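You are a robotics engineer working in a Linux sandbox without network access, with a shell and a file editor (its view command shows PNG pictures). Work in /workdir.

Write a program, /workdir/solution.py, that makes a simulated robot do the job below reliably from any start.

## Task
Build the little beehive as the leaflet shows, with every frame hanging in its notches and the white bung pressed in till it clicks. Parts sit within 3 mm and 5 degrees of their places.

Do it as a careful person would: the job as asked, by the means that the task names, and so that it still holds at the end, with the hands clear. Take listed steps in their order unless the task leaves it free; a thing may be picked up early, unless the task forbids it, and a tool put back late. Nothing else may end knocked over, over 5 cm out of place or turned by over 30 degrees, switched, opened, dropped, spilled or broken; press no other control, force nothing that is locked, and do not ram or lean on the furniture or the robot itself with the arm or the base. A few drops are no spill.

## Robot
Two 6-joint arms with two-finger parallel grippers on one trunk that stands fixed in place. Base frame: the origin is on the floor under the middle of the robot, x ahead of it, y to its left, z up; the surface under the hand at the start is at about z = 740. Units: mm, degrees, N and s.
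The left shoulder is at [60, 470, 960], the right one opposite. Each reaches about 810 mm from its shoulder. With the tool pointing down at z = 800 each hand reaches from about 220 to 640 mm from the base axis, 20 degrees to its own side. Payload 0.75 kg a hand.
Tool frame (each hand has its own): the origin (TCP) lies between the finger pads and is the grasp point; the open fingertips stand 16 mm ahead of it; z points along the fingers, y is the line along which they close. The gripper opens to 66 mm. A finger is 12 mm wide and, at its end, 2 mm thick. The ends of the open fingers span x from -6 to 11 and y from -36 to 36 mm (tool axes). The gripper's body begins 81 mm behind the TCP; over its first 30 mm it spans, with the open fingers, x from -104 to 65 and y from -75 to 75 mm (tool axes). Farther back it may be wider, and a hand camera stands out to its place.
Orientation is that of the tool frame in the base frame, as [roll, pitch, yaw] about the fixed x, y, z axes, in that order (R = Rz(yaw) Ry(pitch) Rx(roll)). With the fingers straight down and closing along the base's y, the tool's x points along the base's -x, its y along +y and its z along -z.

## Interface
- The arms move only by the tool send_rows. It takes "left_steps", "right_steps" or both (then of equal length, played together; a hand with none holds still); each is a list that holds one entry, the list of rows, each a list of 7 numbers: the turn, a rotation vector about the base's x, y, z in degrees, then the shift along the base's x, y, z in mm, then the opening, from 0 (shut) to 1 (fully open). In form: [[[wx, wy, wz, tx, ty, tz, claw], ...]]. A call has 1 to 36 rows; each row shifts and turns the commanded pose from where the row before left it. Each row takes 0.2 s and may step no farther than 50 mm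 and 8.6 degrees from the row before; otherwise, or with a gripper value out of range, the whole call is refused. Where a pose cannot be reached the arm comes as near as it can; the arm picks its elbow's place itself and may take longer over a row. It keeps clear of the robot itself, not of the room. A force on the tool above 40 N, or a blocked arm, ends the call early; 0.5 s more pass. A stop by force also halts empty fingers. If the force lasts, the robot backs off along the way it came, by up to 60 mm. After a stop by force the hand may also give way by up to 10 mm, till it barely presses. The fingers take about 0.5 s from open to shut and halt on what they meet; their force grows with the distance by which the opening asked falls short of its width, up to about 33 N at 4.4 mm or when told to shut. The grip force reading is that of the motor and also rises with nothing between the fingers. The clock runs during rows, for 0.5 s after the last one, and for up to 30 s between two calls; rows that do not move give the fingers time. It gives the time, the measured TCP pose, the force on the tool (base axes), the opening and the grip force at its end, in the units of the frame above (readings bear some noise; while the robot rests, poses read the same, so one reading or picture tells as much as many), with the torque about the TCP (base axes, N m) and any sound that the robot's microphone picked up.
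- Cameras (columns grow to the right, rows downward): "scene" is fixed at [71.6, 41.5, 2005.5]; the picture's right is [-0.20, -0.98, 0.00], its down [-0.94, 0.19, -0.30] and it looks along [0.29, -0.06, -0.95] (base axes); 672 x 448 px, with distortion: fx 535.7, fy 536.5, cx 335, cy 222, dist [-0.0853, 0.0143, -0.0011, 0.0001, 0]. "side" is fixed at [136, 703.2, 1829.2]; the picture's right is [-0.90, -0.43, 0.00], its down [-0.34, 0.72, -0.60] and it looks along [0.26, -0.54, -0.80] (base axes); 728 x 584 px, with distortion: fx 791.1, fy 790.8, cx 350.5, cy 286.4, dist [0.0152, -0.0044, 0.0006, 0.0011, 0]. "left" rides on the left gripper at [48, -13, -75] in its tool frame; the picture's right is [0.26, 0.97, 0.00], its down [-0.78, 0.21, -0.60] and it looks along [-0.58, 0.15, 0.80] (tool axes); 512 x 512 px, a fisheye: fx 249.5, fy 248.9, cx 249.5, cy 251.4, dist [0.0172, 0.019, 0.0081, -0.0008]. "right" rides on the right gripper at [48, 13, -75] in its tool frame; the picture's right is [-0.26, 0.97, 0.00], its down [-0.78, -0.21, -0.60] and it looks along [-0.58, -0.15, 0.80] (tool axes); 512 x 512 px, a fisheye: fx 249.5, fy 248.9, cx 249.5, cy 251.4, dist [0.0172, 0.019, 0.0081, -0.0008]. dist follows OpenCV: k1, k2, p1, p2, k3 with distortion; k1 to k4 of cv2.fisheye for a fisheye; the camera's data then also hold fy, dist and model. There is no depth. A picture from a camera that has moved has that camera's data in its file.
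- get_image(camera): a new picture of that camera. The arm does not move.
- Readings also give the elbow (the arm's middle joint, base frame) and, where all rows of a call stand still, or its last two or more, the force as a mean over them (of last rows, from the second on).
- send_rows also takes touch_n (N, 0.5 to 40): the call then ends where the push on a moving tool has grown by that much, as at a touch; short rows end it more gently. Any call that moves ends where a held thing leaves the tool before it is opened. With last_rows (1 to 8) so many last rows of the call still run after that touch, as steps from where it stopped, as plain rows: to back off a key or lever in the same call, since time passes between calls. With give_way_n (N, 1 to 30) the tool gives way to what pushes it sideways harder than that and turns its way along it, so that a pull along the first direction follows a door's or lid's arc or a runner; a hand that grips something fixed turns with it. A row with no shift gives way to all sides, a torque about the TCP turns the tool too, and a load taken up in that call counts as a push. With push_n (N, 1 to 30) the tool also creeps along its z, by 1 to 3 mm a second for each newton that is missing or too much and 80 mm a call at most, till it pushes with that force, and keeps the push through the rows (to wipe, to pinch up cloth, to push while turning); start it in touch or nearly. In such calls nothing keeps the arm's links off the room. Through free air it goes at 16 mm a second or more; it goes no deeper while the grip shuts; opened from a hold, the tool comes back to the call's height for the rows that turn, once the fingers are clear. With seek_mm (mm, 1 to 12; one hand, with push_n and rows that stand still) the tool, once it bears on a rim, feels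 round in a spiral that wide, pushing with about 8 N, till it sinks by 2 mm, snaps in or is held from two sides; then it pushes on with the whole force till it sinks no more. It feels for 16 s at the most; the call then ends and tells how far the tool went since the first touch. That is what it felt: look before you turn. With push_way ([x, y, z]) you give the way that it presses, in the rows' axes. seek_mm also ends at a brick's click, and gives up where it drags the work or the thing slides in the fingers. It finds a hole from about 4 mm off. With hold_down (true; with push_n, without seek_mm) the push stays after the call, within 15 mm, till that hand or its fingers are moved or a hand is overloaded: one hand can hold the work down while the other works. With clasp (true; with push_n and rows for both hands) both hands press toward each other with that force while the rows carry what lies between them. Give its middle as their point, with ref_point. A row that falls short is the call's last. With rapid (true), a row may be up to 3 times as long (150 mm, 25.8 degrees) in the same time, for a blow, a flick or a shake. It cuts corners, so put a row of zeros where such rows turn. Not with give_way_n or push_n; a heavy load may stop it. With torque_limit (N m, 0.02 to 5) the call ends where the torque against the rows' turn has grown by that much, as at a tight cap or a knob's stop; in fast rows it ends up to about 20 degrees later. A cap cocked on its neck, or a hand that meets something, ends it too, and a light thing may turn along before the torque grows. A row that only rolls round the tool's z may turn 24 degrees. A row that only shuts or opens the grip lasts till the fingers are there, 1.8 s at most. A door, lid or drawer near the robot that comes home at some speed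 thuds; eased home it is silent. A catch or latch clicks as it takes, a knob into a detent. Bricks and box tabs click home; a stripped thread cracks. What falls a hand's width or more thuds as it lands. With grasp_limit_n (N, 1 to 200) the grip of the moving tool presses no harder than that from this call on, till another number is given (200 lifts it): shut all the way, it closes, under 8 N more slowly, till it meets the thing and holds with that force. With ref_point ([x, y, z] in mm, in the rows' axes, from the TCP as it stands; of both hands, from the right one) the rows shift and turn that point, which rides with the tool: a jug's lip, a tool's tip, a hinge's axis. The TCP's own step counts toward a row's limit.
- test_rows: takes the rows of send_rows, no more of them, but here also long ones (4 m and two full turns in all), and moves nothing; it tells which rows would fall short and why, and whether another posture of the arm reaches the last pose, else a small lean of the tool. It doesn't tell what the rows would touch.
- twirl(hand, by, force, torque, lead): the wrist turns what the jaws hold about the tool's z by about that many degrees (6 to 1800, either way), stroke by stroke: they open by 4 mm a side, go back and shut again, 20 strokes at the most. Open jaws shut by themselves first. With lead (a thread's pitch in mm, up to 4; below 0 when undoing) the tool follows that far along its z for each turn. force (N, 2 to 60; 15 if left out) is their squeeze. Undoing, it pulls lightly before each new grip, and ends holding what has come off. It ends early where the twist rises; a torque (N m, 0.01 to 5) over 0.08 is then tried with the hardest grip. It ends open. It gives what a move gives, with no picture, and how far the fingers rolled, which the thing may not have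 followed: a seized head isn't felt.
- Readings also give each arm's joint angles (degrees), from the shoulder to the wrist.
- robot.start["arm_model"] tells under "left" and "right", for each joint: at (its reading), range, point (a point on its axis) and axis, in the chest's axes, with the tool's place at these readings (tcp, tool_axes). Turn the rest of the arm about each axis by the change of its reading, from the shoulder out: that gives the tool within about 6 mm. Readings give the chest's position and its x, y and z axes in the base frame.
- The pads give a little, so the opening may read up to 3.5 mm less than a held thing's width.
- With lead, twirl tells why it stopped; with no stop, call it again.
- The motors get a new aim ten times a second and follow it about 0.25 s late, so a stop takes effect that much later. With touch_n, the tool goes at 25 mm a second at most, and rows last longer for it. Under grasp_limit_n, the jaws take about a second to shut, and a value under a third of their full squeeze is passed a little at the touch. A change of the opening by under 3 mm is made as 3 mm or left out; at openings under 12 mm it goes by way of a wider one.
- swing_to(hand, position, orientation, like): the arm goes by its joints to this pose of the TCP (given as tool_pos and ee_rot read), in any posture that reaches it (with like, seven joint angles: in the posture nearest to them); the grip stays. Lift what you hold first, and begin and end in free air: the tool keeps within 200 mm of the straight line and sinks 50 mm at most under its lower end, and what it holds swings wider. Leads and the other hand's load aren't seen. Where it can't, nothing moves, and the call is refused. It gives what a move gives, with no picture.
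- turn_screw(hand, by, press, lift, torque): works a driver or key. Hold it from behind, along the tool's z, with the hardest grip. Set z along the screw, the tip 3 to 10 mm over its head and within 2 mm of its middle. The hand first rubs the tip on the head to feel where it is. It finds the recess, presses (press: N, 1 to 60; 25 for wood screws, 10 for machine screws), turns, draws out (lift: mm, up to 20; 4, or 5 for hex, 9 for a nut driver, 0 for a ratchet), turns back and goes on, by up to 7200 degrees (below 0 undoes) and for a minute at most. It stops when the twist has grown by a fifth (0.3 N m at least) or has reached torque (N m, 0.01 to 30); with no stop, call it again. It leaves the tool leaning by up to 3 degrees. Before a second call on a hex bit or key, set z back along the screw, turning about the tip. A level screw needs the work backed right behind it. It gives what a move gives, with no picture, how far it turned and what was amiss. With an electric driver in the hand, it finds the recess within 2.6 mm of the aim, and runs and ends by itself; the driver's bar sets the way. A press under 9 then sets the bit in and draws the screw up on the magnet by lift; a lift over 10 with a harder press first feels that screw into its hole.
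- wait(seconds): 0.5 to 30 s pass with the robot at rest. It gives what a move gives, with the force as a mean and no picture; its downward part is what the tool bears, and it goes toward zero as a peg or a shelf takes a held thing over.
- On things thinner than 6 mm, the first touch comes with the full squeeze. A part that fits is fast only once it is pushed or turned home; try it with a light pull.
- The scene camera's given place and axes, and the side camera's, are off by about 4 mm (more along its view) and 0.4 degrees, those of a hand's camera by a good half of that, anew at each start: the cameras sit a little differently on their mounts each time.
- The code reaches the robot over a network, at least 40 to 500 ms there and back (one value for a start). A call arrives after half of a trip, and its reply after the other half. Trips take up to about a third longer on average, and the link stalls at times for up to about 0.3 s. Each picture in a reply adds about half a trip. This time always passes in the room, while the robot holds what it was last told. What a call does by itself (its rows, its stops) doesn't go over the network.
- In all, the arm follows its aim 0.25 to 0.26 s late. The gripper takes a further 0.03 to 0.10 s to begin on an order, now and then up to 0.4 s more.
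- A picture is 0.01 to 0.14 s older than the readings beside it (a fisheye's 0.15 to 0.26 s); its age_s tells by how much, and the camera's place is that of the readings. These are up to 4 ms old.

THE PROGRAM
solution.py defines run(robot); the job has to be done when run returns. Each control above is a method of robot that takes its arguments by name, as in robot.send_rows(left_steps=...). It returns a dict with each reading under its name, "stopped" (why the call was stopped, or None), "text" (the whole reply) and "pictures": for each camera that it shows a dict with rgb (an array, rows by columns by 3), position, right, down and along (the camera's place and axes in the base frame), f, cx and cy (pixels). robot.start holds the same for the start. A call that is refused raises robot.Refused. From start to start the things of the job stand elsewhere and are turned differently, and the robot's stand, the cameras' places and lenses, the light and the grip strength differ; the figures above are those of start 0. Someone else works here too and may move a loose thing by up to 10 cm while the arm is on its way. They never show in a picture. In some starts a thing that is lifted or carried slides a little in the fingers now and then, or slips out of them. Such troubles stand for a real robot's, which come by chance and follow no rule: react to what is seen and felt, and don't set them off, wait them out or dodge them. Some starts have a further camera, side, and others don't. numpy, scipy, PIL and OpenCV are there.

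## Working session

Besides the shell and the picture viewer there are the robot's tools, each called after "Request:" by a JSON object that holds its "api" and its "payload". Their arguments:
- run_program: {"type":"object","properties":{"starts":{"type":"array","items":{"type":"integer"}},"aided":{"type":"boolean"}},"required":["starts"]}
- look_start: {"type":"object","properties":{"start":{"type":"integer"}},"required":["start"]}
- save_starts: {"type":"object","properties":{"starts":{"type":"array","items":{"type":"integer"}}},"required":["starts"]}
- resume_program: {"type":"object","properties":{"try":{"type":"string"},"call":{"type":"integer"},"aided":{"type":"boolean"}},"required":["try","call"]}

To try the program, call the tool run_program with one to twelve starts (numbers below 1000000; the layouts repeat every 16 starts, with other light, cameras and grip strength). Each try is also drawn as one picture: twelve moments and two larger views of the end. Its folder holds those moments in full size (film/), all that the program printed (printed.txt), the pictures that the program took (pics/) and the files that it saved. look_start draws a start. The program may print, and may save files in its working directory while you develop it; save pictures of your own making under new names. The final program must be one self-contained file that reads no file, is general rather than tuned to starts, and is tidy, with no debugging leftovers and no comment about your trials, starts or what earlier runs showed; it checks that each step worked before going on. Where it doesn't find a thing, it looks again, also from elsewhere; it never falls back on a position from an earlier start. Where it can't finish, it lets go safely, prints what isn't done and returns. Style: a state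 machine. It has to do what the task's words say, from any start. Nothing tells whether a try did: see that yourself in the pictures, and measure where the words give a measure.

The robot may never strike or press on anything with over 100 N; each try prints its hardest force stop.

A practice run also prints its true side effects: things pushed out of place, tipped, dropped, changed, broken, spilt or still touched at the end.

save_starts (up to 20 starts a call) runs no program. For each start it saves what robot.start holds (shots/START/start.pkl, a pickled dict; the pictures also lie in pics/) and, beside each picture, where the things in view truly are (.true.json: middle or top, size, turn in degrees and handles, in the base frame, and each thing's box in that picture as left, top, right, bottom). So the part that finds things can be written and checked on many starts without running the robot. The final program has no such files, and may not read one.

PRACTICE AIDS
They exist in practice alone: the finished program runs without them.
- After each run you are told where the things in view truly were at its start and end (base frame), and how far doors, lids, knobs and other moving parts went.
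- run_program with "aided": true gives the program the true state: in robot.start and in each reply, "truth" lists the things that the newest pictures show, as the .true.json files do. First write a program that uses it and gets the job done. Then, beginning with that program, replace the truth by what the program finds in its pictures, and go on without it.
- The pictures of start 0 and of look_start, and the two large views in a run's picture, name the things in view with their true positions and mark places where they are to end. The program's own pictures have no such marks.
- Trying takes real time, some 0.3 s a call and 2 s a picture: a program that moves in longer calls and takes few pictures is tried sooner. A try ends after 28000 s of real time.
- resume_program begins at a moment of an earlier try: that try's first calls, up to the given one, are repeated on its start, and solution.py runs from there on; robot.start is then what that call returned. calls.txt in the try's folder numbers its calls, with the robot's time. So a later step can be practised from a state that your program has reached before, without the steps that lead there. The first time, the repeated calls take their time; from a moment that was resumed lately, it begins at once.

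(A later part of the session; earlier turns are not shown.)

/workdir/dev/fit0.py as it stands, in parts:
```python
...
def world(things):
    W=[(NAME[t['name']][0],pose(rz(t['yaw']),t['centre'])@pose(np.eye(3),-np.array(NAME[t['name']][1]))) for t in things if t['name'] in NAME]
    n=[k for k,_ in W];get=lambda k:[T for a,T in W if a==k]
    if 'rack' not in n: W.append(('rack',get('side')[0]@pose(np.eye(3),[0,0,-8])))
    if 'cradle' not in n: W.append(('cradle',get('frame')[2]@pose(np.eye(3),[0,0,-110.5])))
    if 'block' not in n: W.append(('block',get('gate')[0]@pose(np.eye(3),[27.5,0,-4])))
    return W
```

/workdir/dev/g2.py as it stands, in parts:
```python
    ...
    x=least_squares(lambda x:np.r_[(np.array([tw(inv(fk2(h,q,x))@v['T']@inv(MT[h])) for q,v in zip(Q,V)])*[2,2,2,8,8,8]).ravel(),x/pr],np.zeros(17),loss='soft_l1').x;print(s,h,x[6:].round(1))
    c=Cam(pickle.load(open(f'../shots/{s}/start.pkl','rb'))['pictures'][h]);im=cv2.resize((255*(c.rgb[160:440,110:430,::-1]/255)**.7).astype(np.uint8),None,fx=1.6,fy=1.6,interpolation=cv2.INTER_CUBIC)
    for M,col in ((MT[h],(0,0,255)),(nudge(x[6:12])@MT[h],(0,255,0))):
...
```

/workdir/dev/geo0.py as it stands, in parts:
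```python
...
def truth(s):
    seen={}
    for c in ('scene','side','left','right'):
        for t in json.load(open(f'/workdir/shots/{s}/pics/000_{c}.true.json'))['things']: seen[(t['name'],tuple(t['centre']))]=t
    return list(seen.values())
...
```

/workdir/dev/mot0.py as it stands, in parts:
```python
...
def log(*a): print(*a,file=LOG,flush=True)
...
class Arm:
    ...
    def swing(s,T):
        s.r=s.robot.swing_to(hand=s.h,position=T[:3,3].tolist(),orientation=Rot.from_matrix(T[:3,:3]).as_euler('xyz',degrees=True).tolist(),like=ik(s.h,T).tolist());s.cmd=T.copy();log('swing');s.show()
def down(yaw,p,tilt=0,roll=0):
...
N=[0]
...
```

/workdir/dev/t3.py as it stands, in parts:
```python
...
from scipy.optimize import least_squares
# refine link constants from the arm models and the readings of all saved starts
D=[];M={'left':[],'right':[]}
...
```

```bash
mkdir -p /workdir/src; cd /workdir/src; cat > a_base.py <<'E'
"""Builds the little beehive with two arms, in the order of its leaflet.

Pictures are matched against box models of the kit. One Kalman filter holds where every part is and how far the
arms and cameras are from their readings. The hive is slid over the table to where an arm can reach the next seat,
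each part is steered into its seat by sight, and it is checked there before the next one is taken.
Units: mm, degrees, N.
"""
import functools
import itertools

import cv2
import numpy as np
from scipy import ndimage, sparse
from scipy.sparse import csgraph
from scipy.spatial.transform import Rotation

norm = np.linalg.norm


# ---------------------------------------------------------------------------------------------------- geometry

def pose(shift=(0, 0, 0), turn=(0, 0, 0)):
    """The 4 x 4 pose with this position and this rotation vector."""
    T = np.eye(4)
    T[:3, :3] = cv2.Rodrigues(np.radians(np.array(turn, float)))[0]
    T[:3, 3] = shift
    return T


def at(x=0, y=0, z=0, yaw=0):
    return pose((x, y, z), (0, 0, yaw))


def turned(x=0, y=0, z=0):
    return pose(turn=(x, y, z))


def inverse(T):
    back = np.eye(4)
    back[:3, :3] = T[:3, :3].T
    back[:3, 3] = -T[:3, 3] @ T[:3, :3]
    return back


def apply(T, points):
    return np.asarray(points, float) @ T[:3, :3].T + T[:3, 3]


def turn_of(T):
    return np.degrees(Rotation.from_matrix(T[:3, :3]).as_rotvec())


def yaw_of(T):
    return np.degrees(np.arctan2(T[1, 0], T[0, 0]))


def wrap(angle):
    return (angle + 180) % 360 - 180


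def unit(v):
    return v / (norm(v, axis=-1, keepdims=True) + 1e-12)


def between(A, B, part):
    """The pose that lies this part of the way from A to B."""
    step = inverse(A) @ B
    return A @ pose(part * step[:3, 3], part * turn_of(step))


def apart(A, B):
    """Distance and angle between two poses."""
    step = inverse(A) @ B
    return norm(step[:3, 3]), norm(turn_of(step))


def adjoint(T):
    """Takes a small shift and turn in the axes of T to the same motion in the outer axes."""
    x, y, z = np.radians(T[:3, 3])
    A = np.zeros((6, 6))
    A[:3, :3] = A[3:, 3:] = T[:3, :3]
    A[:3, 3:] = np.array([[0, -z, y], [z, 0, -x], [-y, x, 0]]) @ T[:3, :3]
    return A
E
cat > b_kit.py <<'E'


# ---------------------------------------------------------------------------------------------------- the kit

TABLE_Z = 740.0

# Colours from shade to full light, in a picture that is balanced on the table's middle colour.
PALETTE = {
    'table': ((140, 108, 75), (200, 165, 120), (222, 193, 150)),
    'pine': ((160, 127, 90), (213, 182, 137), (230, 203, 160)),
    'lime': ((130, 100, 65), (223, 194, 152), (255, 235, 200)),
    'cedar': ((77, 44, 25), (154, 102, 67), (210, 158, 118)),
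    'walnut': ((46, 28, 16), (95, 64, 45), (160, 118, 92)),
    'wax': ((43, 26, 4), (100, 72, 22), (212, 177, 69)),
    'yellow': ((150, 115, 30), (222, 190, 67), (252, 228, 102)),
    'orange': ((70, 20, 4), (177, 88, 31), (248, 165, 85)),
    'red': ((86, 19, 11), (184, 58, 49), (225, 110, 103)),
    'green': ((25, 40, 14), (55, 105, 52), (105, 178, 110)),
    'bottle': ((30, 48, 31), (46, 72, 50), (72, 104, 78)),
    'blue': ((36, 60, 90), (61, 104, 152), (112, 166, 220)),
    'white': ((120, 113, 100), (197, 191, 179), (270, 272, 265)),
    'zinc': ((160, 163, 165), (195, 201, 207), (221, 228, 236)),
    'steel': ((70, 55, 35), (125, 110, 80), (200, 190, 170)),
    'robot': ((10, 10, 10), (40, 40, 40), (80, 80, 82)),
}
MATERIALS = list(PALETTE)
BACKGROUND = len(MATERIALS)

FRAME_NOTCHES = (24, -10, -44, -78)
EXCLUDER_NOTCH = 48
FLOOR_TOP, WALL_TOP, POST_TOP = 12, 112, 138


def box(material, x, y, z, mirror='', round_=False):
    """A box (or upright cylinder) and its mirror images. Each span is (from, to) or a half width."""
    boxes = [np.array([(-v, v) if np.isscalar(v) else sorted(v) for v in (x, y, z)], float)]
    for axis in map('xy'.index, mirror):
        boxes += [np.where(np.arange(3)[:, None] == axis, -b[:, ::-1], b) for b in boxes]
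    return [(MATERIALS.index(material) if material else BACKGROUND, b, round_) for b in boxes]


def side_wall():
    notches = [(x, 9.9) for x in FRAME_NOTCHES] + [(EXCLUDER_NOTCH, 4.9)]
    ends = sorted([-100.4, 100.4] + [x + side * half for x, half in notches for side in (-1, 1)])
    return [box('white', 100.4, 5, (0, 92))] + [box('white', ends[i:i + 2], 5, (92, 100)) for i in range(0, 12, 2)]


def wall_rack():
    def rails(x, y, mirror=''):
        return [box('walnut', x, (y + side * 5.8, y + side * 11.9), (8, 19.6), mirror) for side in (-1, 1)]
    return [box('walnut', 124, 74.3, (0, 8)), *rails(124, 0), *rails(124, 52),
            *rails((16, 31), -52, 'x'), *rails((105, 120), -52, 'x')]


POST = (FLOOR_TOP, POST_TOP)
MODELS = {
    'floor': [box('pine', (-158.8, 118.7), 73.7, (0, FLOOR_TOP)),
              box('cedar', (95.3, 118.7), (67.6, 73.7), POST, 'xy'),
              box('cedar', (112.6, 118.7), (50.3, 67.6), POST, 'xy'),
              box('cedar', (101.4, 112.6), (56.4, 67.6), POST, 'xy'),
              box('cedar', (95.3, 101.4), (50.3, 56.4), POST, 'xy'),
              box('yellow', (-157, -123.3), 50, (FLOOR_TOP, FLOOR_TOP + 0.3))],
    'side wall': side_wall(),
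    'end wall': [box('blue', 56, 5, (0, 100))],
    'entrance wall': [box('yellow', 56, 5, (21, 100)), box('yellow', (15.8, 56), 5, (0, 21), 'x'),
                      box('steel', (20.7, 24.5), (-10.5, -5), (0, 36), 'x'),
                      box('steel', (15.7, 24.5), (-12.5, -10.5), (0, 36), 'x')],
    'gate': [box('red', 19.8, 2, (0, 52)), box('red', 12, (-21, -2), (40.2, 51.5))],
    'feeder': [box('orange', (14.2, 16.8), 54, (0, 84), 'x'), box('orange', 14.2, (51.4, 54), (0, 84), 'y'),
               box('orange', 14.2, 6.2, (68, 84)), box('orange', 14.2, 51.4, (0, 3))],
    'excluder': [box('green', 4, 67, (-8, 0)), box('green', 1.2, 54.7, (-98, -8))],
    'frame': [box('lime', 9.1, 67, (-8, 0)), box('lime', 7.7, (46, 52.6), (-85, -8), 'y'),
              box('lime', 4.7, 46, (-85, -78.5)), box('wax', 1.5, 46, (-78.5, -8))],
    'crown board': [box('walnut', 112, 49, (0, 5.8)), box('walnut', 94, (49, 67), (0, 5.8), 'y'),
                    box('lime', 29.8, 7.9, (5.8, 21.6)), box(None, (65, 87), 11, (5, 5.85), round_=True)],
    'bung': [box('white', 15, 15, (8, 19.6), round_=True), box('white', 10, 10, (0, 8), round_=True)],
    'roof': [box('bottle', (121, 127.4), 82.5, (0, 26), 'x'), box('bottle', 121, (76, 82.5), (0, 26), 'y'),
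             box('zinc', 127.4, 82.5, (26, 37)), box('cedar', 44, 8.4, (37, 55))],
    'rack': wall_rack(),
    'cradle': [box('walnut', 114.5, 66.7, (0, 7.5)), box('walnut', 114.5, (57.3, 66.7), (86.2, 102), 'y'),
               box('walnut', (100, 114.5), (57.3, 66.7), (7.5, 86.2), 'xy')],
    'block': [box('walnut', 57.4, 30, (0, 2.5)), box('walnut', (2.5, 57.4), 30, (2.5, 18)),
              box('walnut', (-57.4, 2.5), (2.6, 11.6), (2.5, 25.8), 'y')],
    'leaflet': [box('white', (0, 297), 205, (-2, 0))],
}


class Shape:
    """A union of boxes and upright cylinders, with sample points on its edges and faces."""
    EDGE_STEP = 2.5

    def __init__(self, groups):
        materials, spans, rounds = zip(*itertools.chain(*groups))
        self.material, self.round = np.array(materials), np.array(rounds)
        self.low, self.high = np.array(spans).transpose(2, 0, 1)
        self.middle, self.half = (self.low + self.high) / 2, (self.high - self.low) / 2
        self.bounds = np.array([self.low.min(0), self.high.max(0)])
        self.corners = np.array(list(itertools.product(*self.bounds.T)))
        self.edge, self.tangent = self.sample_edges()
        self.rank = np.arange(len(self.edge)) * 0.618034 % 1

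    def sample_edges(self):
        points, tangents = [], []
        for middle, half, is_round in zip(self.middle, self.half, self.round):
            if is_round:
                a = np.linspace(0, 2 * np.pi, 36, endpoint=False)
                for end in (-1, 1):
                    points.append(middle + half * np.c_[np.cos(a), np.sin(a), np.full(36, end)])
                    tangents.append(np.c_[-np.sin(a), np.cos(a), np.zeros(36)])
                continue
            for axis, u, v in itertools.product(range(3), (-1, 1), (-1, 1)):
                n = round(2 * half[axis] / self.EDGE_STEP)
                line = np.c_[np.linspace(-1, 1, 2 * n + 1)[1::2], np.full(n, u), np.full(n, v)]
                points.append(middle + half * np.roll(line, axis, 1))
                tangents.append(np.tile(np.eye(3)[axis], (n, 1)))
        points, tangents = np.vstack(points), np.vstack(tangents)
        u = np.cross(tangents, np.where(abs(tangents[:, 2:]) > 0.5, [1, 0, 0], [0, 0, 1]))
        v = np.cross(tangents, u)
        around = [self.material_at(points + 0.2 * (i * u + j * v)) for i, j in ((1, 1), (1, -1), (-1, -1), (-1, 1))]
        a, b, c, d = around
        real = ~((a == b) & (c == d) | (a == d) & (b == c)) & (np.min(around, 0) < 0)
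        return points[real], tangents[real]

    def distances(self, points):
        """Signed distance of each point from each solid."""
        out = abs(points[:, None] - self.middle)
        out[:, self.round, 0] = norm(out[:, self.round, :2], axis=2)
        out[:, self.round, 1] = 0
        out -= self.half
        return norm(np.maximum(out, 0), axis=2) + np.minimum(out.max(2), 0)

    def material_at(self, points):
        inside = self.distances(points)[:, ::-1] < 0
        return np.where(inside.any(1), self.material[::-1][inside.argmax(1)], -1)

    def cast(self, origin, rays):
        """The rays that pass the bounds: their indices, depths, and the materials and face axes that they hit."""
        def slabs(scale, low, high):
            near, far = 0, np.inf
            for axis in range(3):
                a, b = low[:, axis, None] * scale[axis], high[:, axis, None] * scale[axis]
                near, far = np.maximum(near, np.minimum(a, b)), np.minimum(far, np.maximum(a, b))
            return near, far

        scale = np.ascontiguousarray(1 / (rays.T + 1e-12), np.float32)
        low, high = np.float32(self.low - origin), np.float32(self.high - origin)
        index = np.flatnonzero(np.less(*slabs(scale, low.min(0)[None], high.max(0)[None])))
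        scale = scale.take(index, 1)
        near, far = slabs(scale, low, high)
        for i in np.flatnonzero(self.round):
            flat, off = rays[index, :2], (origin - self.middle[i])[:2]
            a, b = (flat * flat).sum(1) + 1e-12, flat @ off
            root = np.sqrt(np.maximum(b * b - a * (off @ off - self.half[i, 0] ** 2), 0))
            near[i], far[i] = np.maximum(near[i], (-b - root) / a), np.minimum(far[i], (root - b) / a)
        near[near >= far] = np.inf
        solid = near.argmin(0)
        face = np.minimum(low[solid] * scale.T, high[solid] * scale.T).argmax(1)
        return index, near.min(0), self.material[solid], face


@functools.lru_cache(None)
def shape_of(kind):
    return Shape(MODELS[kind])


def cast(rays, placed):
    """Depth, body number, material and face that rays from the origin hit among (shape, pose) pairs."""
    depth = np.full(len(rays), np.inf)
    body, material, face = (np.full(len(rays), v) for v in (-1, BACKGROUND, -1))
    for number, (shape, T) in enumerate(placed):
        index, d, m, f = shape.cast(inverse(T)[:3, 3], rays @ T[:3, :3])
        nearer = d < depth[index]
        index = index[nearer]
        depth[index], body[index], material[index], face[index] = d[nearer], number, m[nearer], f[nearer]
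    return depth, body, material, face


def clearance(points, placed, limit=30.0):
    """The least distance, up to the limit, of points from (shape, pose) pairs; below zero inside one."""
    for shape, T in placed:
        local = (points - T[:3, 3]) @ T[:3, :3]
        reach = max(limit, 0)
        local = local[((local > shape.bounds[0] - reach) & (local < shape.bounds[1] + reach)).all(1)]
        if len(local):
            limit = min(limit, shape.distances(local).min())
    return limit
E
cat > c_belief.py <<'E'


# ---------------------------------------------------------------------------------------------------- kinematics

SHOULDER = {'left': (60, 470, 960), 'right': (60, -470, 960)}
UPPER_ARM, FOREARM, HAND = np.hypot(60, 300), 300.0, 199.8
ELBOW_SET = np.degrees(np.arctan2(60, 300))
JOINT_OFFSETS = ((0, 0, 0), (0, 0, 0), (60, 0, 300), (0, 0, FOREARM), (0, 0, 0), (0, 0, HAND))
JOINT_AXES = np.eye(3)[[2, 1, 1, 2, 1, 2]]
CAMERA_MOUNT = {'left': at(47.8, -13.4, -75.5, -104.83) @ turned(x=36.63) @ turned(z=180),
                'right': at(48.1, 12.6, -75.05, -75.17) @ turned(x=36.63) @ turned(z=180)}


def links(q):
    """The poses of an arm's six links, seen from its shoulder; the last one is the tool's."""
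    return list(itertools.accumulate(map(pose, JOINT_OFFSETS, JOINT_AXES * np.asarray(q)[:, None]), np.matmul))


def joints_for(T):
    """Joint angles for a tool pose seen from the shoulder; the arm is straight where that is too far."""
    wrist = T[:3, 3] - HAND * T[:3, 2]
    bend = np.arccos(np.clip((wrist @ wrist - UPPER_ARM ** 2 - FOREARM ** 2) / (2 * UPPER_ARM * FOREARM), -1, 1))
    slope = (np.arctan2(np.hypot(*wrist[:2]), wrist[2])
             - np.arctan2(FOREARM * np.sin(bend), UPPER_ARM + FOREARM * np.cos(bend)))
    waist, slope, bend = np.degrees([np.arctan2(wrist[1], wrist[0]), slope, bend])
    M = (turned(z=waist) @ turned(y=slope + bend)).T @ T
    hand = np.degrees([np.arctan2(M[1, 2], M[0, 2]), np.arccos(np.clip(M[2, 2], -1, 1)), np.arctan2(M[2, 1], -M[2, 0])])
    return np.array([waist, slope - ELBOW_SET, bend + ELBOW_SET, *hand])


# ---------------------------------------------------------------------------------------------------- belief

class Belief:
    """A Kalman filter over small corrections, six numbers each, to a tree of frames."""

    def __init__(self):
        self.frames = []
        self.covariance = np.zeros((0, 0))

    def add(self, frame):
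        self.frames.append(frame)
        self.covariance = np.pad(self.covariance, (0, 6))
        return slice(len(self.covariance) - 6, len(self.covariance))

    def correct(self, change):
        for frame in self.frames:
            frame.correct(change[frame.slot])


class Frame:
    """A frame whose pose in its parent (or in the room) is known only so well."""

    def __init__(self, belief, parent, local, spread):
        self.belief, self.slot = belief, belief.add(self)
        self.put(parent, local, spread)

    @property
    def pose(self):
        return self.parent.pose @ self.local if self.parent else self.local

    def own_motion(self):
        return adjoint(self.pose)

    def motion(self):
        """How the frame moves with each of the filter's numbers."""
        J = self.parent.motion() if self.parent else np.zeros((6, len(self.belief.covariance)))
        J[:, self.slot] += self.own_motion()
        return J

    def correct(self, change):
        self.local = self.local @ pose(change[:3], change[3:])

    def put(self, parent, local, spread):
        """Forgets where the frame was and places it anew."""
        self.parent, self.local = parent, local
        self.belief.covariance[self.slot] = self.belief.covariance[:, self.slot] = 0
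        self.loosen(spread)

    def loosen(self, spread):
        """Allows that the frame has moved by about so much."""
        self.belief.covariance[self.slot, self.slot] += np.diag(np.square(spread))

    def hand_to(self, parent):
        """Lets the frame ride with another parent from where it is now."""
        T, P = self.pose, self.belief.covariance
        rows = adjoint(inverse(T)) @ (self.motion() - (parent.motion() if parent else 0))
        P[self.slot] = rows @ P
        P[:, self.slot] = P @ rows.T
        self.parent, self.local = parent, inverse(parent.pose) @ T if parent else T

    def rides_on(self, frame):
        return self is frame or self.parent is not None and self.parent.rides_on(frame)


class Joints(Frame):
    """The end of an arm; its six numbers are what the joints' readings are off by."""

    def __init__(self, belief, shoulder):
        self.reading, self.error = np.zeros(6), np.zeros(6)
        super().__init__(belief, shoulder, np.eye(4), (1, 1, 1, 3, 3, 4))

    def read(self, q):
        self.reading, self.local = q, links(q + self.error)[-1]

    def own_motion(self):
        chain = links(self.reading + self.error)
        return np.array([adjoint(self.parent.pose @ T)[:, 3:] @ axis for T, axis in zip(chain, JOINT_AXES)]).T

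    def correct(self, change):
        self.error += change
        self.read(self.reading)


class Body(Frame):
    """A thing of the kit. Its match tells what part of its edges the last picture of it confirmed."""

    def __init__(self, belief, kind, parent=None, local=None, spread=(0,) * 6):
        super().__init__(belief, parent, at(z=TABLE_Z) if local is None else local, spread)
        self.kind, self.shape = kind, shape_of(kind)
        self.found, self.match = False, None


def placed(bodies, T=np.eye(4)):
    return [(body.shape, T @ body.pose) for body in bodies]
E
cat > d_sight.py <<'E'


# ---------------------------------------------------------------------------------------------------- pictures

COLOUR_LOW, COLOUR_STEP, COLOUR_BINS = np.array([3.1, -0.8, -1.2]), np.array([0.15, 0.03, 0.03]), (20, 70, 64)


def tones(logs):
    """Brightness, redness and blueness of logarithmic colours."""
    return logs @ np.array([[0, 1, 0], [1, -1, -1], [0, 0, 1]], np.float32)


def colour_bin(logs):
    cell = ((tones(logs) - COLOUR_LOW) / COLOUR_STEP + 0.5).astype(int)
    return np.ravel_multi_index(np.moveaxis(cell, -1, 0), COLOUR_BINS, mode='clip')


@functools.lru_cache(None)
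def likeness():
    """How well each colour bin suits each material, from 0 to 1. Anything suits the background."""
    bins = np.indices(COLOUR_BINS).reshape(3, -1).T * COLOUR_STEP + COLOUR_LOW
    table = np.ones((BACKGROUND + 1, len(bins)), np.float32)
    for row, (shade, middle, lit) in zip(table, PALETTE.values()):
        ramp = tones(np.log(np.vstack([np.linspace(shade, middle, 6), np.linspace(middle, lit, 4)]) + 25))
        row[:] = np.exp(-0.5 * np.min([(((bins - c) / (0.16, 0.055, 0.055)) ** 2).sum(1) for c in ramp], 0))
    return table


class Camera(Frame):
    """A camera's true place, and the tint in which it shows the table."""
    tint = None


class Picture:
    """One picture with its lens, balanced on the table's colour, and with the robot's own dark shape masked."""

    def __init__(self, shot, camera):
        self.camera = camera
        self.focal = np.array([shot['f'], shot.get('fy', shot['f'])], float)
        self.centre = np.array([shot['cx'], shot['cy']], float)
        self.fisheye = shot.get('model') == 'fisheye'
        self.distortion = np.array(shot.get('dist', (0,) * 5), float)
        rgb = cv2.GaussianBlur(np.float32(shot['rgb']), (0, 0), 0.6)
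        self.size = np.array(rgb.shape[1::-1])
        rgb *= self.balance(rgb)
        self.logs = np.log(rgb + 25)
        soft = cv2.GaussianBlur(rgb, (0, 0), 1.0)
        dark = np.uint8((soft.max(2) < 85) & (np.ptp(soft, axis=2) < 16))
        _, label, stats, _ = cv2.connectedComponentsWithStats(cv2.morphologyEx(dark, cv2.MORPH_OPEN, np.ones((3, 3))))
        self.hidden = cv2.dilate(np.uint8((stats[:, cv2.CC_STAT_AREA] > 2000)[label] & (label > 0)), np.ones((9, 9)))

    @staticmethod
    def given_pose(shot):
        axes = np.c_[shot['right'], shot['down'], shot['along']]
        return pose(shot['position'], turn_of(axes))

    def balance(self, rgb):
        """Gains that give the commonest wood colour the table's value."""
        table = np.array(PALETTE['table'][1], np.float32)
        sample = tones(np.log(rgb[::4, ::4].reshape(-1, 3) + 1))
        sample = sample[sample[:, 0] > np.log(70)]
        if self.camera.tint is None:
            count, red, blue = np.histogram2d(*sample[:, 1:].T, bins=50, range=((0, 0.5), (-0.65, -0.15)))
            i, j = np.unravel_index(ndimage.gaussian_filter(count, 2, mode='constant').argmax(), count.shape)
            self.camera.tint = np.array([red[i], blue[j]]) + 0.005
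        wood = sample[norm(sample[:, 1:] - self.camera.tint, axis=1) < 0.04, 0]
        level = np.median(wood) if len(wood) > 100 else np.log(table[1])
        return np.float32(table / np.exp(level + np.insert(self.camera.tint, 1, 0)))

    def project(self, points):
        """Pixels of points that are given in the camera's axes."""
        k = self.distortion
        if self.fisheye:
            off = np.hypot(points[..., 0], points[..., 1]) + 1e-9
            angle = np.arctan2(off, points[..., 2])
            flat = points[..., :2] * (angle * np.polyval([*k[3::-1], 1], angle ** 2) / off)[..., None]
        else:
            x, y = np.moveaxis(np.clip(points[..., :2] / np.maximum(points[..., 2:], 1), -1.3, 1.3), -1, 0)
            r2 = x * x + y * y
            gain = 1 + r2 * (k[0] + r2 * (k[1] + r2 * k[4])) + 2 * (k[2] * y + k[3] * x)
            flat = np.stack([x * gain + k[3] * r2, y * gain + k[2] * r2], -1)
        return flat * self.focal + self.centre

    def rays(self, pixels):
        flat = ((np.asarray(pixels, float) - self.centre) / self.focal).reshape(-1, 1, 2)
        flat = (cv2.fisheye if self.fisheye else cv2).undistortPoints(flat, np.eye(3), self.distortion)[:, 0]
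        return unit(np.c_[flat, np.ones(len(flat))])

    def shows(self, points):
        """Which of these points (camera axes) fall in the picture and beside the robot."""
        pixels = self.project(points)
        column, row = np.clip(pixels, 0, self.size - 1).astype(int).T
        inside = ((pixels > 4) & (pixels < self.size - 5)).all(1) & (unit(points)[:, 2] > 0.35)
        return inside & (self.hidden[row, column] == 0)


# ---------------------------------------------------------------------------------------------------- edge matching

class Edges:
    """Sample points on the edges that a picture should show, and the evidence for them along their normals."""

    def __init__(self, picture, poses, body, points, tangents, sides):
        self.picture, self.body, self.sides = picture, body, sides
        self.pixel = picture.project(points)
        self.along = unit(picture.project(points + 0.1 * tangents) - self.pixel)
        self.normal = self.along[:, ::-1] * (-1, 1)
        slope = np.stack([((picture.project(points + 0.01 * e) - self.pixel) * self.normal).sum(1) * 100
                          for e in np.eye(3)], 1)
        self.share = np.where(sides[0] != sides[1], 1.0, 0.35)
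        self.weight = self.share / (1 + (0.3 * norm(slope, axis=1)) ** 2)
        self.shift = np.zeros((len(body), 6 * len(poses)))      # pixels per small motion of each body
        motion = np.c_[slope, np.radians(np.cross(points, slope))]
        for i, T in enumerate(poses):
            self.shift[body == i, 6 * i:6 * i + 6] = motion[body == i] @ adjoint(T)

    @classmethod
    def of(cls, picture, bodies):
        view = placed(bodies, inverse(picture.camera.pose))
        samples = []
        for i, (shape, T) in enumerate(view):
            points, tangents = apply(T, shape.edge), shape.tangent @ T[:3, :3].T
            spacing = shape.EDGE_STEP * picture.focal[0] * norm(np.cross(points, tangents), axis=1) / (points ** 2).sum(1)
            keep = np.flatnonzero(shape.rank < spacing / (4 if picture.fisheye else 2.5))
            keep = keep[picture.shows(points[keep])]
            samples.append((np.full(len(keep), i), points[keep], tangents[keep]))
        body, points, tangents = map(np.concatenate, zip(*samples))
        rays = unit(points)
        aside = np.cross(rays, tangents)
        seen = (cast(rays, view)[0] > norm(points, axis=1) - 0.8) & (norm(aside, axis=1) > 0.15)
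        body, points, tangents, rays, aside = (v[seen] for v in (body, points, tangents, rays, unit(aside)))
        hits = [cast(unit(rays + side / picture.focal[0] * aside), view)[1:] for side in (-1.2, 1.2)]
        owner, material, face = np.array(hits).transpose(1, 0, 2)
        keep = ((material[0] != material[1]) | (face[0] != face[1])) & (owner == body).any(0)
        return cls(picture, [T for _, T in view], body[keep], points[keep], tangents[keep], material[:, keep])

    def scan(self, reach, masked=True):
        """Measures, every half pixel up to reach on both sides, the contrast and how like the edge it looks."""
        steps = np.arange(-reach - 2, reach + 2.01, 0.5)
        line = self.pixel[:, None] + steps[:, None] * self.normal[:, None]
        logs = sum(cv2.remap(self.picture.logs, np.float32(line + off * self.along[:, None]), None, cv2.INTER_CUBIC,
                             borderMode=cv2.BORDER_REPLICATE) for off in (-1.3, 0, 1.3)) / 3
        change = (logs[:, 6:-2] - logs[:, 2:-6]) / 2
        self.steps = steps[4:-4]
        self.contrast = np.sqrt(change.mean(2) ** 2 + 6 * change.var(2))
        bins = colour_bin(logs)
        suits = likeness()[self.sides[0][:, None], bins[:, :-8]] * likeness()[self.sides[1][:, None], bins[:, 8:]]
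        self.evidence = self.contrast ** 2 / (self.contrast ** 2 + 0.045 ** 2) * (0.15 + 0.85 * suits ** 0.2)
        if masked:
            self.evidence *= cv2.remap(self.picture.hidden, np.float32(line[:, 4:-4]), None, cv2.INTER_NEAREST) == 0

    def search(self, rows, start, modes, rng):
        """The mix of modes (pixels per sample, unit prior) that lays these samples best on the evidence."""
        spread = np.sqrt((modes ** 2).sum(1).mean())
        if spread < 1.2:
            return np.zeros(modes.shape[1])
        every = slice(None, None, len(rows) // 500 + 1)
        rows, start, modes = rows[every], start[every], modes[every]
        evidence = self.evidence[rows] - ndimage.uniform_filter1d(self.evidence[rows], 41, 1)
        mean, scatter = np.zeros(modes.shape[1]), 1.5 * np.eye(modes.shape[1])
        for blur in np.geomspace(np.clip(spread, 2, 6), 1.5, 6):
            mixes = rng.multivariate_normal(mean, scatter, 600, check_valid='ignore')
            index = np.clip((mixes @ modes.T + start - self.steps[0]) * 2 + 0.5, 0, len(self.steps) - 1).astype(int)
            score = ndimage.gaussian_filter1d(evidence, blur, 1)[np.arange(len(rows)), index] @ self.share[rows]
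            best = mixes[np.argsort(0.003 * (mixes ** 2).sum(1) - score / (self.share[rows].sum() + 10))[:25]]
            mean, scatter = best.mean(0), 1.2 * np.cov(best.T)
        return best[0]

    def nearest(self, expected, width):
        """For each sample the offset of the likeliest contrast peak near the expected one, and its evidence."""
        c = self.contrast
        peak = (c[:, 1:-1] > c[:, :-2]) & (c[:, 1:-1] >= c[:, 2:])
        worth = peak * self.evidence[:, 1:-1]
        pull = np.exp(-0.5 * ((self.steps[1:-1] - expected[:, None]) / width) ** 2)
        i, j = np.arange(len(c)), (worth * c[:, 1:-1] ** 0.3 * pull).argmax(1)
        before, top, after = c[i, j], c[i, j + 1], c[i, j + 2]
        return self.steps[j + 1] + 0.25 * np.clip((after - before) / (2 * top - before - after + 1e-9), -1, 1), worth[i, j]

    def fit(self, prior, motion, origin, widths):
        """Robust fit of the bodies' motions. Gives them, their information and how well each body matches."""
        count = len(prior) // 6
        expected = np.bincount(self.body, self.share, count)
        trusted = np.ones(count)
        for width in widths:
            offset, worth = self.nearest(self.shift @ (motion - origin), width)
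            offset += self.shift @ origin
            for _ in range(3):
                weight = trusted[self.body] * self.weight * worth / (1 + (2 * (offset - self.shift @ motion) / width) ** 2) ** 2
                information = self.shift.T @ (self.shift * weight[:, None])
                motion = np.linalg.solve(np.eye(len(prior)) + prior @ information, prior @ self.shift.T @ (weight * offset))
            agrees = np.minimum(2 * worth, 1) * self.share * (abs(offset - self.shift @ motion) * np.sqrt(self.weight / self.share) < 1)
            match = np.bincount(self.body, agrees, count) / np.maximum(expected, 1)
            trusted = (match > 0.8 * GOOD_MATCH) & (expected >= 8)
        return motion, information, np.where(expected >= 8, match, np.nan)


GOOD_MATCH = 0.55
MODEL_ERROR = (0.12, 0.12, 0.12, 0.08, 0.08, 0.08)
FINGER_OUTLINE = (((-13.7, 36.6, -15), (-1.5, 32.9, 15.8)), ((-1.5, 32.9, 15.8), (8.4, 33.1, 15.7)),
                  ((7.9, 37.1, 15), (12.5, 46.8, -8)))


def root_of(covariance):
    values, vectors = np.linalg.eigh(covariance)
    return vectors * np.sqrt(np.maximum(values, 1e-10))


class Sighting:
    """Brings the belief in line with one picture of some frames."""

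    def __init__(self, picture, frames):
        self.picture, self.frames, self.belief = picture, frames, picture.camera.belief
        self.eye = picture.camera.motion()
        self.rows = np.vstack([adjoint(inverse(f.pose)) @ (f.motion() - self.eye) for f in frames])
        self.gain = self.belief.covariance @ self.rows.T
        self.prior = self.rows @ self.gain + np.diag(np.square(MODEL_ERROR * len(frames)))
        self.applied = np.zeros(len(self.gain))

    def adopt(self, motion, information=None):
        change = self.gain @ np.linalg.solve(self.prior, motion)
        self.belief.correct(change - self.applied)
        self.applied = change
        if information is not None:
            learnt = np.linalg.solve(np.eye(len(motion)) + information @ self.prior, information)
            P = self.belief.covariance - self.gain @ learnt @ self.gain.T
            self.belief.covariance = (P + P.T) / 2

    def rough_motion(self, edges, rng):
        """Searches first for the camera's error, which all bodies share, then for each body's own."""
        P = self.belief.covariance
        eye = adjoint(inverse(self.picture.camera.pose)) @ self.eye
        shared = np.linalg.solve(root_of(eye @ P @ eye.T), eye @ self.gain).T
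        own = self.prior - shared @ shared.T
        motion = shared @ edges.search(np.arange(len(edges.body)), np.zeros(len(edges.body)), edges.shift @ shared, rng)
        for i in np.flatnonzero(np.bincount(edges.body) > 12):
            rows, part = np.flatnonzero(edges.body == i), slice(6 * i, 6 * i + 6)
            modes = root_of(own[part, part])
            motion[part] += modes @ edges.search(rows, edges.shift[rows] @ motion, edges.shift[rows, part] @ modes, rng)
        return motion

    def match_bodies(self, rng):
        for body in self.frames:
            body.match = None
        edges = Edges.of(self.picture, self.frames)
        if len(edges.body) < 12:
            return
        spread = np.sqrt(np.percentile((edges.shift @ self.prior * edges.shift).sum(1), 98))
        edges.scan(int(np.clip(3 * spread + 4, 8, 45)))
        motion = self.rough_motion(edges, rng)
        motion = edges.fit(self.prior, motion, 0 * motion, (3, 2))[0]
        self.adopt(motion)
        edges = Edges.of(self.picture, self.frames)
        if len(edges.body) < 12:
            return self.adopt(0 * motion)
        edges.scan(5)
        motion, information, matches = edges.fit(self.prior, motion, self.rows @ self.applied, (2, 1.5, 1.5))
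        self.adopt(motion, information)
        for body, match in zip(self.frames, matches):
            body.match = None if np.isnan(match) else match

    def match_fingers(self, rng):
        """Finds how a hand's camera sits, from the outline of the fully open fingers."""
        T = inverse(self.picture.camera.local)
        lines = np.array([np.array(line)[::side] * (1, side, 1) for side in (1, -1) for line in FINGER_OUTLINE])
        points = np.linspace(lines[:, 0], lines[:, 1], 12)[2:-2].reshape(-1, 3)
        tangents = np.tile(unit(lines[:, 1] - lines[:, 0]), (8, 1))
        sides = np.repeat([[MATERIALS.index('robot')], [BACKGROUND]], len(points), 1)
        edges = Edges(self.picture, [T], np.zeros(len(points), int), apply(T, points), tangents @ T[:3, :3].T, sides)
        edges.scan(25, masked=False)
        modes = root_of(self.prior)
        motion = modes @ edges.search(np.arange(len(points)), np.zeros(len(points)), edges.shift @ modes, rng)
        motion, information, (match,) = edges.fit(self.prior, motion, 0 * motion, (3, 2))
        if match > 0.7:
            self.adopt(motion, information / 4)
        return match > 0.7
E
```

```text
(no output)
```

```bash
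cd /workdir/src; sed -i "s/sides = np.repeat(\[\[MATERIALS.index('robot')\], \[BACKGROUND\]\], len(points), 1)/sides = np.repeat([[BACKGROUND], [MATERIALS.index('robot')]], len(points), 1)/" d_sight.py
python3 - <<'E'
s=open('c_belief.py').read()
a=s.index('def joints_for');b=s.index('# ------',a)
s=s[:a]+'''def joints_for(T):
    """Joint angles for tool poses seen from the shoulder; the arm is straight where one is too far."""
    x, y, z = np.moveaxis(T[..., :3, 3] - HAND * T[..., :3, 2], -1, 0)
    bend = np.arccos(np.clip((x * x + y * y + z * z - UPPER_ARM ** 2 - FOREARM ** 2) / (2 * UPPER_ARM * FOREARM), -1, 1))
    slope = np.arctan2(np.hypot(x, y), z) - np.arctan2(FOREARM * np.sin(bend), UPPER_ARM + FOREARM * np.cos(bend))
    waist = np.arctan2(y, x)
    c, s = np.cos(waist)[..., None], np.sin(waist)[..., None]
    outward, across, up = c * T[..., 0, :] + s * T[..., 1, :], c * T[..., 1, :] - s * T[..., 0, :], T[..., 2, :]
    c, s = np.cos(slope + bend)[..., None], np.sin(slope + bend)[..., None]
    under, ahead = c * outward - s * up, s * outward + c * up
    q = (waist, slope, bend, np.arctan2(across[..., 2], under[..., 2]), np.arccos(np.clip(ahead[..., 2], -1, 1)),
         np.arctan2(ahead[..., 1], -ahead[..., 0]))
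    return np.degrees(np.stack(q, -1)) + (0, -ELBOW_SET, ELBOW_SET, 0, 0, 0)


def strain(q):
    """How awkward postures are: 0 if easy, 1 at the edge of what the arm can be trusted with."""
    easy = np.array([(-100, -60, 60, -130, 35, -135), (100, 60, 135, 130, 108, 135)])
    edge = np.array([(-130, -85, 28, -166, 14, -166), (130, 68, 155, 166, 122, 166)])
    return np.maximum(np.maximum((q - easy[0]) / (edge[0] - easy[0]), (q - easy[1]) / (edge[1] - easy[1])).max(-1), 0)


'''+s[b:]
open('c_belief.py','w').write(s)
E
cat > e_find.py <<'E'


# ---------------------------------------------------------------------------------------------------- finding things

WORK_AREA = np.array([(120, -800), (1000, 800)])


class Template:
    """Points with their materials on a thing, and just outside its outline, as seen from each of many sides."""
    INSIDE, OUTSIDE, GRID = 150, 60, 72

    def __init__(self, parts, rng):
        corners = np.vstack([apply(T, shape.corners) for shape, T in parts])
        self.middle, self.radius = (corners.min(0) + corners.max(0)) / 2, norm(np.ptp(corners, axis=0)) / 2
        up, around = np.linspace(0.995, 0.35, 36), np.arange(36) * 2.4
        self.sides = np.c_[np.sqrt(1 - up * up) * np.cos(around), np.sqrt(1 - up * up) * np.sin(around), up]
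        self.points, self.material = map(np.array, zip(*(self.view(parts, side, rng) for side in self.sides)))

    def view(self, parts, side, rng):
        eye, right = self.middle + 1000 * side, unit(np.cross(side, (0, 0, 1)))
        ticks, cell = np.linspace(-self.radius - 12, self.radius + 12, self.GRID, retstep=True)
        rays = unit(ticks[:, None, None] * right + ticks[:, None] * np.cross(side, right) - 1000 * side).reshape(-1, 3)
        depth, body, material, _ = cast(rays, [(shape, pose(-eye) @ T) for shape, T in parts])
        gap, (row, column) = ndimage.distance_transform_edt(body.reshape(self.GRID, -1) < 0, cell, return_indices=True)
        chosen = np.r_[np.resize(rng.permutation(np.flatnonzero(body >= 0)), self.INSIDE),
                       np.resize(rng.permutation(np.flatnonzero((gap > 4) & (gap < 13))), self.OUTSIDE)]
        source = (row * self.GRID + column).ravel()[chosen]
        return np.float32(eye + rays[chosen] * depth[source, None]), material[source]


class Finder:
    """Searches a whole picture for a thing that rests on the table, by its colours and outline."""

    def __init__(self, picture, rng):
        self.picture, self.rng = picture, rng
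        self.bins = colour_bin(picture.logs)
        count = np.bincount(self.bins.ravel(), minlength=np.prod(COLOUR_BINS)).reshape(COLOUR_BINS)
        common = ndimage.gaussian_filter(count / count.sum(), (1, 1.8, 1.8)).ravel()
        self.odds = np.clip(np.log(likeness() / likeness().sum(1, keepdims=True) / (common + 2e-5) + 0.25), None, 2)
        self.odds[BACKGROUND] = -self.odds[MATERIALS.index('walnut')]
        self.pixels = np.indices(self.bins.shape)[::-1, ::2, ::2].reshape(2, -1).T
        self.rays = picture.rays(self.pixels)
        self.open = picture.hidden == 0

    def leave_out(self, bodies):
        """Pixels that these bodies account for count neither for nor against another."""
        covered = np.zeros(self.bins.shape, np.uint8)
        column, row = self.pixels[cast(self.rays, placed(bodies, inverse(self.picture.camera.pose)))[1] >= 0].T
        covered[row, column] = 1
        self.open &= cv2.dilate(covered, np.ones((4, 4))) == 0

    def score(self, template, guesses):
        """How well the picture bears out guesses (x, y, yaw) of the template's middle."""
        eye = self.picture.camera.pose
        turns = Rotation.from_euler('z', guesses[:, 2:], degrees=True).as_matrix()
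        offset = np.c_[guesses[:, :2], np.full(len(guesses), template.middle[2])] - eye[:3, 3]
        side = (np.einsum('nij,ni->nj', turns, offset) @ template.sides.T).argmin(1)
        points = (template.points[side] - template.middle) @ (eye[:3, :3].T @ turns).transpose(0, 2, 1)
        pixels = np.rint(self.picture.project(points + (offset @ eye[:3, :3])[:, None])).astype(int)
        inside = np.clip(pixels, 0, self.picture.size - 1)
        row, column = inside[..., 1], inside[..., 0]
        odds = self.odds[template.material[side], self.bins[row, column]] * (self.open[row, column] & (inside == pixels).all(2))
        return odds[:, :template.INSIDE].mean(1) - 0.7 * np.maximum(odds[:, template.INSIDE:], 0).mean(1)

    def guesses(self, template, count):
        """Places that put some point of the thing on a pixel of that point's colour."""
        eye = self.picture.camera.pose
        rays = self.rays @ eye[:3, :3].T
        rays /= np.minimum(rays[:, 2:], -0.05)
        spots = eye[:2, 3] + rays[:, :2] * (template.middle[2] - eye[2, 3])
        column, row = self.pixels.T
        usable = self.open[row, column] & ((spots > WORK_AREA[0]) & (spots < WORK_AREA[1])).all(1)
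        points, materials = template.points[:, :template.INSIDE], template.material[:, :template.INSIDE]
        kinds = np.setdiff1d(materials, BACKGROUND)
        found = [np.zeros((0, 3))]
        for material in kinds:
            chance = usable * np.maximum(self.odds[material, self.bins[row, column]], 0) ** 4
            if chance.any():
                ray = self.rng.choice(rays, count // len(kinds), p=chance / chance.sum())
                point = self.rng.choice(points[materials == material], len(ray))
                yaw = self.rng.uniform(-180, 180, (len(ray), 1))
                lever = Rotation.from_euler('z', yaw, degrees=True).apply(template.middle - point)
                found.append(np.c_[(eye[:3, 3] + ray * (point[:, 2:] - eye[2, 3]) + lever)[:, :2], yaw])
        return np.vstack(found)

    def find(self, parts):
        """Scores and shifts over the table that fit these (shape, pose) pairs to the picture, the best first."""
        template = Template(parts, self.rng)
        guesses = self.guesses(template, 4000)
        guesses = guesses[np.argsort(-self.score(template, guesses))] if len(guesses) else guesses
        scale = np.array([1, 1, np.degrees(1 / template.radius)])
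        results = []
        while len(guesses) and len(results) < 6:
            best = guesses[:1]
            guesses = guesses[(norm((guesses - best)[:, :2], axis=1) > 30) | (abs(wrap(guesses - best)[:, 2]) > 60 * scale[2])]
            for step in (12, 8, 5, 3, 2, 1.5):
                near = np.vstack([best, self.rng.choice(best, 90) + self.rng.normal(0, step, (90, 3)) * scale])
                score = self.score(template, near)
                best = near[np.argsort(-score)[:6]]
            x, y, yaw = best.mean(0)
            results.append((score.max(), at(x, y, 0, yaw) @ at(*-template.middle[:2])))
        return sorted(results, key=lambda result: -result[0])
E
cd ../dev; cat > build.sh <<'E'
#!/bin/bash
# build.sh [tail files...]
cd /workdir; cat src/?_*.py > dev/sol.py; cat dev/sol.py "$@" > solution.py; python3 -m py_compile solution.py
E
chmod +x build.sh; ./build.sh
cat > d1.py <<'E'
from sol import *
import pickle,sys,time,multiprocessing as mp,glob
import fit0
KIND={'side':'side wall','end':'end wall','entrance':'entrance wall','crown':'crown board'}
HOMES={'rack':[('side wall',at(0,0,8)),('side wall',at(0,52,8)),('end wall',at(68,-52,8)),('entrance wall',at(-68,-52,8))],'cradle':[('frame',at(x,0,110.5)) for x in (44,0,-44,-88)]+[('excluder',at(88,0,110.5))],'block':[('gate',at(-27.5,0,4))]}
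def job(a):
    s,cam=a;rng=np.random.default_rng(0);t0=time.time()
    f=glob.glob(f'../runs/007_start{s}/snap00?_{cam}.pkl')
    shot=pickle.load(open(f[0] if f else f'../shots/{s}/start.pkl','rb'))['pictures'][cam];B=Belief();pic=Picture(shot,Camera(B,None,Picture.given_pose(shot),(3,3,5,.3,.3,.3)));F=Finder(pic,rng)
    W={KIND.get(k,k):T for k,T in fit0.world(fit0.truth(s%16))};out=f'{s:2d} {pic.camera.tint.round(2)}';bodies=[]
    for k in ('leaflet','roof','rack','cradle','crown board','feeder','floor','block','bung'):
        rest=at(z=TABLE_Z)@(at(z=2)@turned(y=-60) if k=='leaflet' else np.eye(4))
        r=F.find([(shape_of(k),rest)]+[(shape_of(c),rest@T) for c,T in HOMES.get(k,[])])
        b=Body(B,k,None,r[0][1]@rest,(4,4,.2,.1,.1,3));g=[b]+[Body(B,c,b,T,(.5,.5,.2,.5,.2,.3)) for c,T in HOMES.get(k,[])];F.leave_out(g);bodies+=g
        out+=f' |{k[:3]} {r[0][0]:.1f}'
        if k in W:
            dy=wrap(yaw_of(b.pose)-yaw_of(W[k]));dy=0 if k=='bung' else wrap(2*dy)/2 if k in('roof','feeder') else dy
            d=norm((b.pose-W[k])[:2,3])
            if d>22 or abs(dy)>6: out+=f' BAD {d:.0f},{dy:.0f}'
    Sighting(pic,bodies).match_bodies(rng)
    E=Edges.of(pic,bodies);im=cv2.resize(shot['rgb'][:,:,::-1],None,fx=2,fy=2,interpolation=cv2.INTER_CUBIC)
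    for p in (E.pixel+.5)*2: im[int(p[1]),int(p[0])]=(255,0,255)
    c=E.pixel.mean(0)*2
    return out+f' {time.time()-t0:.0f}s',cv2.getRectSubPix(im,(760,620),tuple(c)),[b.match and round(float(b.match),1) for b in bodies]
R=mp.Pool(2).map(job,[(int(s),sys.argv[1]) for s in sys.argv[2:]])
for r in R: print(r[0])
print(R[0][2])
cv2.imwrite('a.png',np.vstack([np.hstack([R[0][1],R[1][1]]),np.hstack([R[2][1],R[3][1]])]))
E
export OMP_NUM_THREADS=1 OPENBLAS_NUM_THREADS=1;python3 d1.py scene 4 13 15 39 16 20 24 28 31 0 1 2
```

```text
 4 [ 0.16 -0.28] |lea 1.0 |roo 1.3 |rac 0.8 |cra 0.6 |cro 1.1 BAD 4,-179 |fee 1.5 |flo 0.7 |blo 1.1 BAD 11,9 |bun 1.6 BAD 596,0 4s
13 [ 0.18 -0.29] |lea 0.9 |roo 1.3 |rac 0.6 |cra 0.9 |cro 1.1 BAD 8,-179 |fee 0.9 |flo 0.5 |blo 1.1 BAD 13,10 |bun 1.5 BAD 729,0 3s
15 [ 0.16 -0.3 ] |lea 0.8 |roo 1.5 |rac 1.1 |cra 0.9 |cro 1.2 BAD 13,179 |fee 1.1 |flo 0.6 BAD 11,180 |blo 1.3 |bun 1.3 BAD 361,0 4s
39 [ 0.22 -0.36] |lea 1.3 |roo 1.6 |rac 0.9 |cra 0.4 BAD 48,180 |cro 1.0 BAD 3,-179 |fee 0.7 |flo 0.4 |blo 1.0 BAD 8,7 |bun 1.4 BAD 582,0 4s
16 [ 0.11 -0.26] |lea 0.8 |roo 0.9 |rac 0.5 BAD 1157,102 |cra 0.4 BAD 67,77 |cro 0.9 |fee 0.2 |flo 0.5 |blo 1.2 BAD 4,9 |bun 1.5 BAD 681,0 3s
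20 [ 0.18 -0.24] |lea 1.1 |roo 1.7 |rac 0.4 |cra 0.3 |cro 1.4 BAD 3,-180 |fee 0.3 |flo 0.7 |blo 1.5 |bun 1.8 3s
24 [ 0.16 -0.32] |lea 0.4 |roo 0.3 |rac 0.2 BAD 702,9 |cra 0.3 BAD 18,-75 |cro 0.8 BAD 16,-180 |fee 0.2 BAD 15,9 |flo 0.6 BAD 847,-105 |blo 0.9 BAD 16,10 |bun 1.1 BAD 500,0 4s
28 [ 0.15 -0.3 ] |lea 1.5 |roo 1.7 |rac 0.6 |cra 0.5 |cro 1.5 BAD 1,-180 |fee 0.9 BAD 6,-7 |flo 0.8 |blo 1.4 |bun 1.9 3s
31 [ 0.29 -0.38] |lea 0.6 |roo 1.1 |rac 0.2 |cra 0.4 BAD 76,-12 |cro 0.8 BAD 9,-180 |fee 0.4 |flo 0.8 BAD 591,-163 |blo 1.0 BAD 13,6 |bun 1.8 BAD 638,0 4s
 0 [ 0.26 -0.38] |lea 0.8 |roo 1.7 |rac 0.5 |cra 0.5 |cro 0.6 BAD 460,62 |fee 0.7 |flo 0.4 BAD 211,54 |blo 0.9 BAD 131,-6 |bun 1.4 BAD 597,0 5s
 1 [ 0.22 -0.34] |lea 0.9 |roo 1.4 |rac 0.4 BAD 27,2 |cra 0.5 BAD 89,22 |cro 0.8 BAD 4,-179 |fee 0.6 |flo 0.5 |blo 1.1 BAD 634,92 |bun 1.5 4s
 2 [ 0.18 -0.28] |lea 0.8 |roo 1.4 |rac 0.1 BAD 306,9 |cra 0.3 |cro 1.0 BAD 11,180 |fee 0.2 |flo 0.6 BAD 176,-82 |blo 1.1 BAD 784,45 |bun 1.6 BAD 744,0 3s
[0.2, 0.6, 0.7, 0.7, 0.9, 0.7, 0.6, 0.9, 1.0, 0.9, 0.6, 0.7, 0.9, 0.9, 0.7, 0.8, 0.9, 0.5, 0.4]
```

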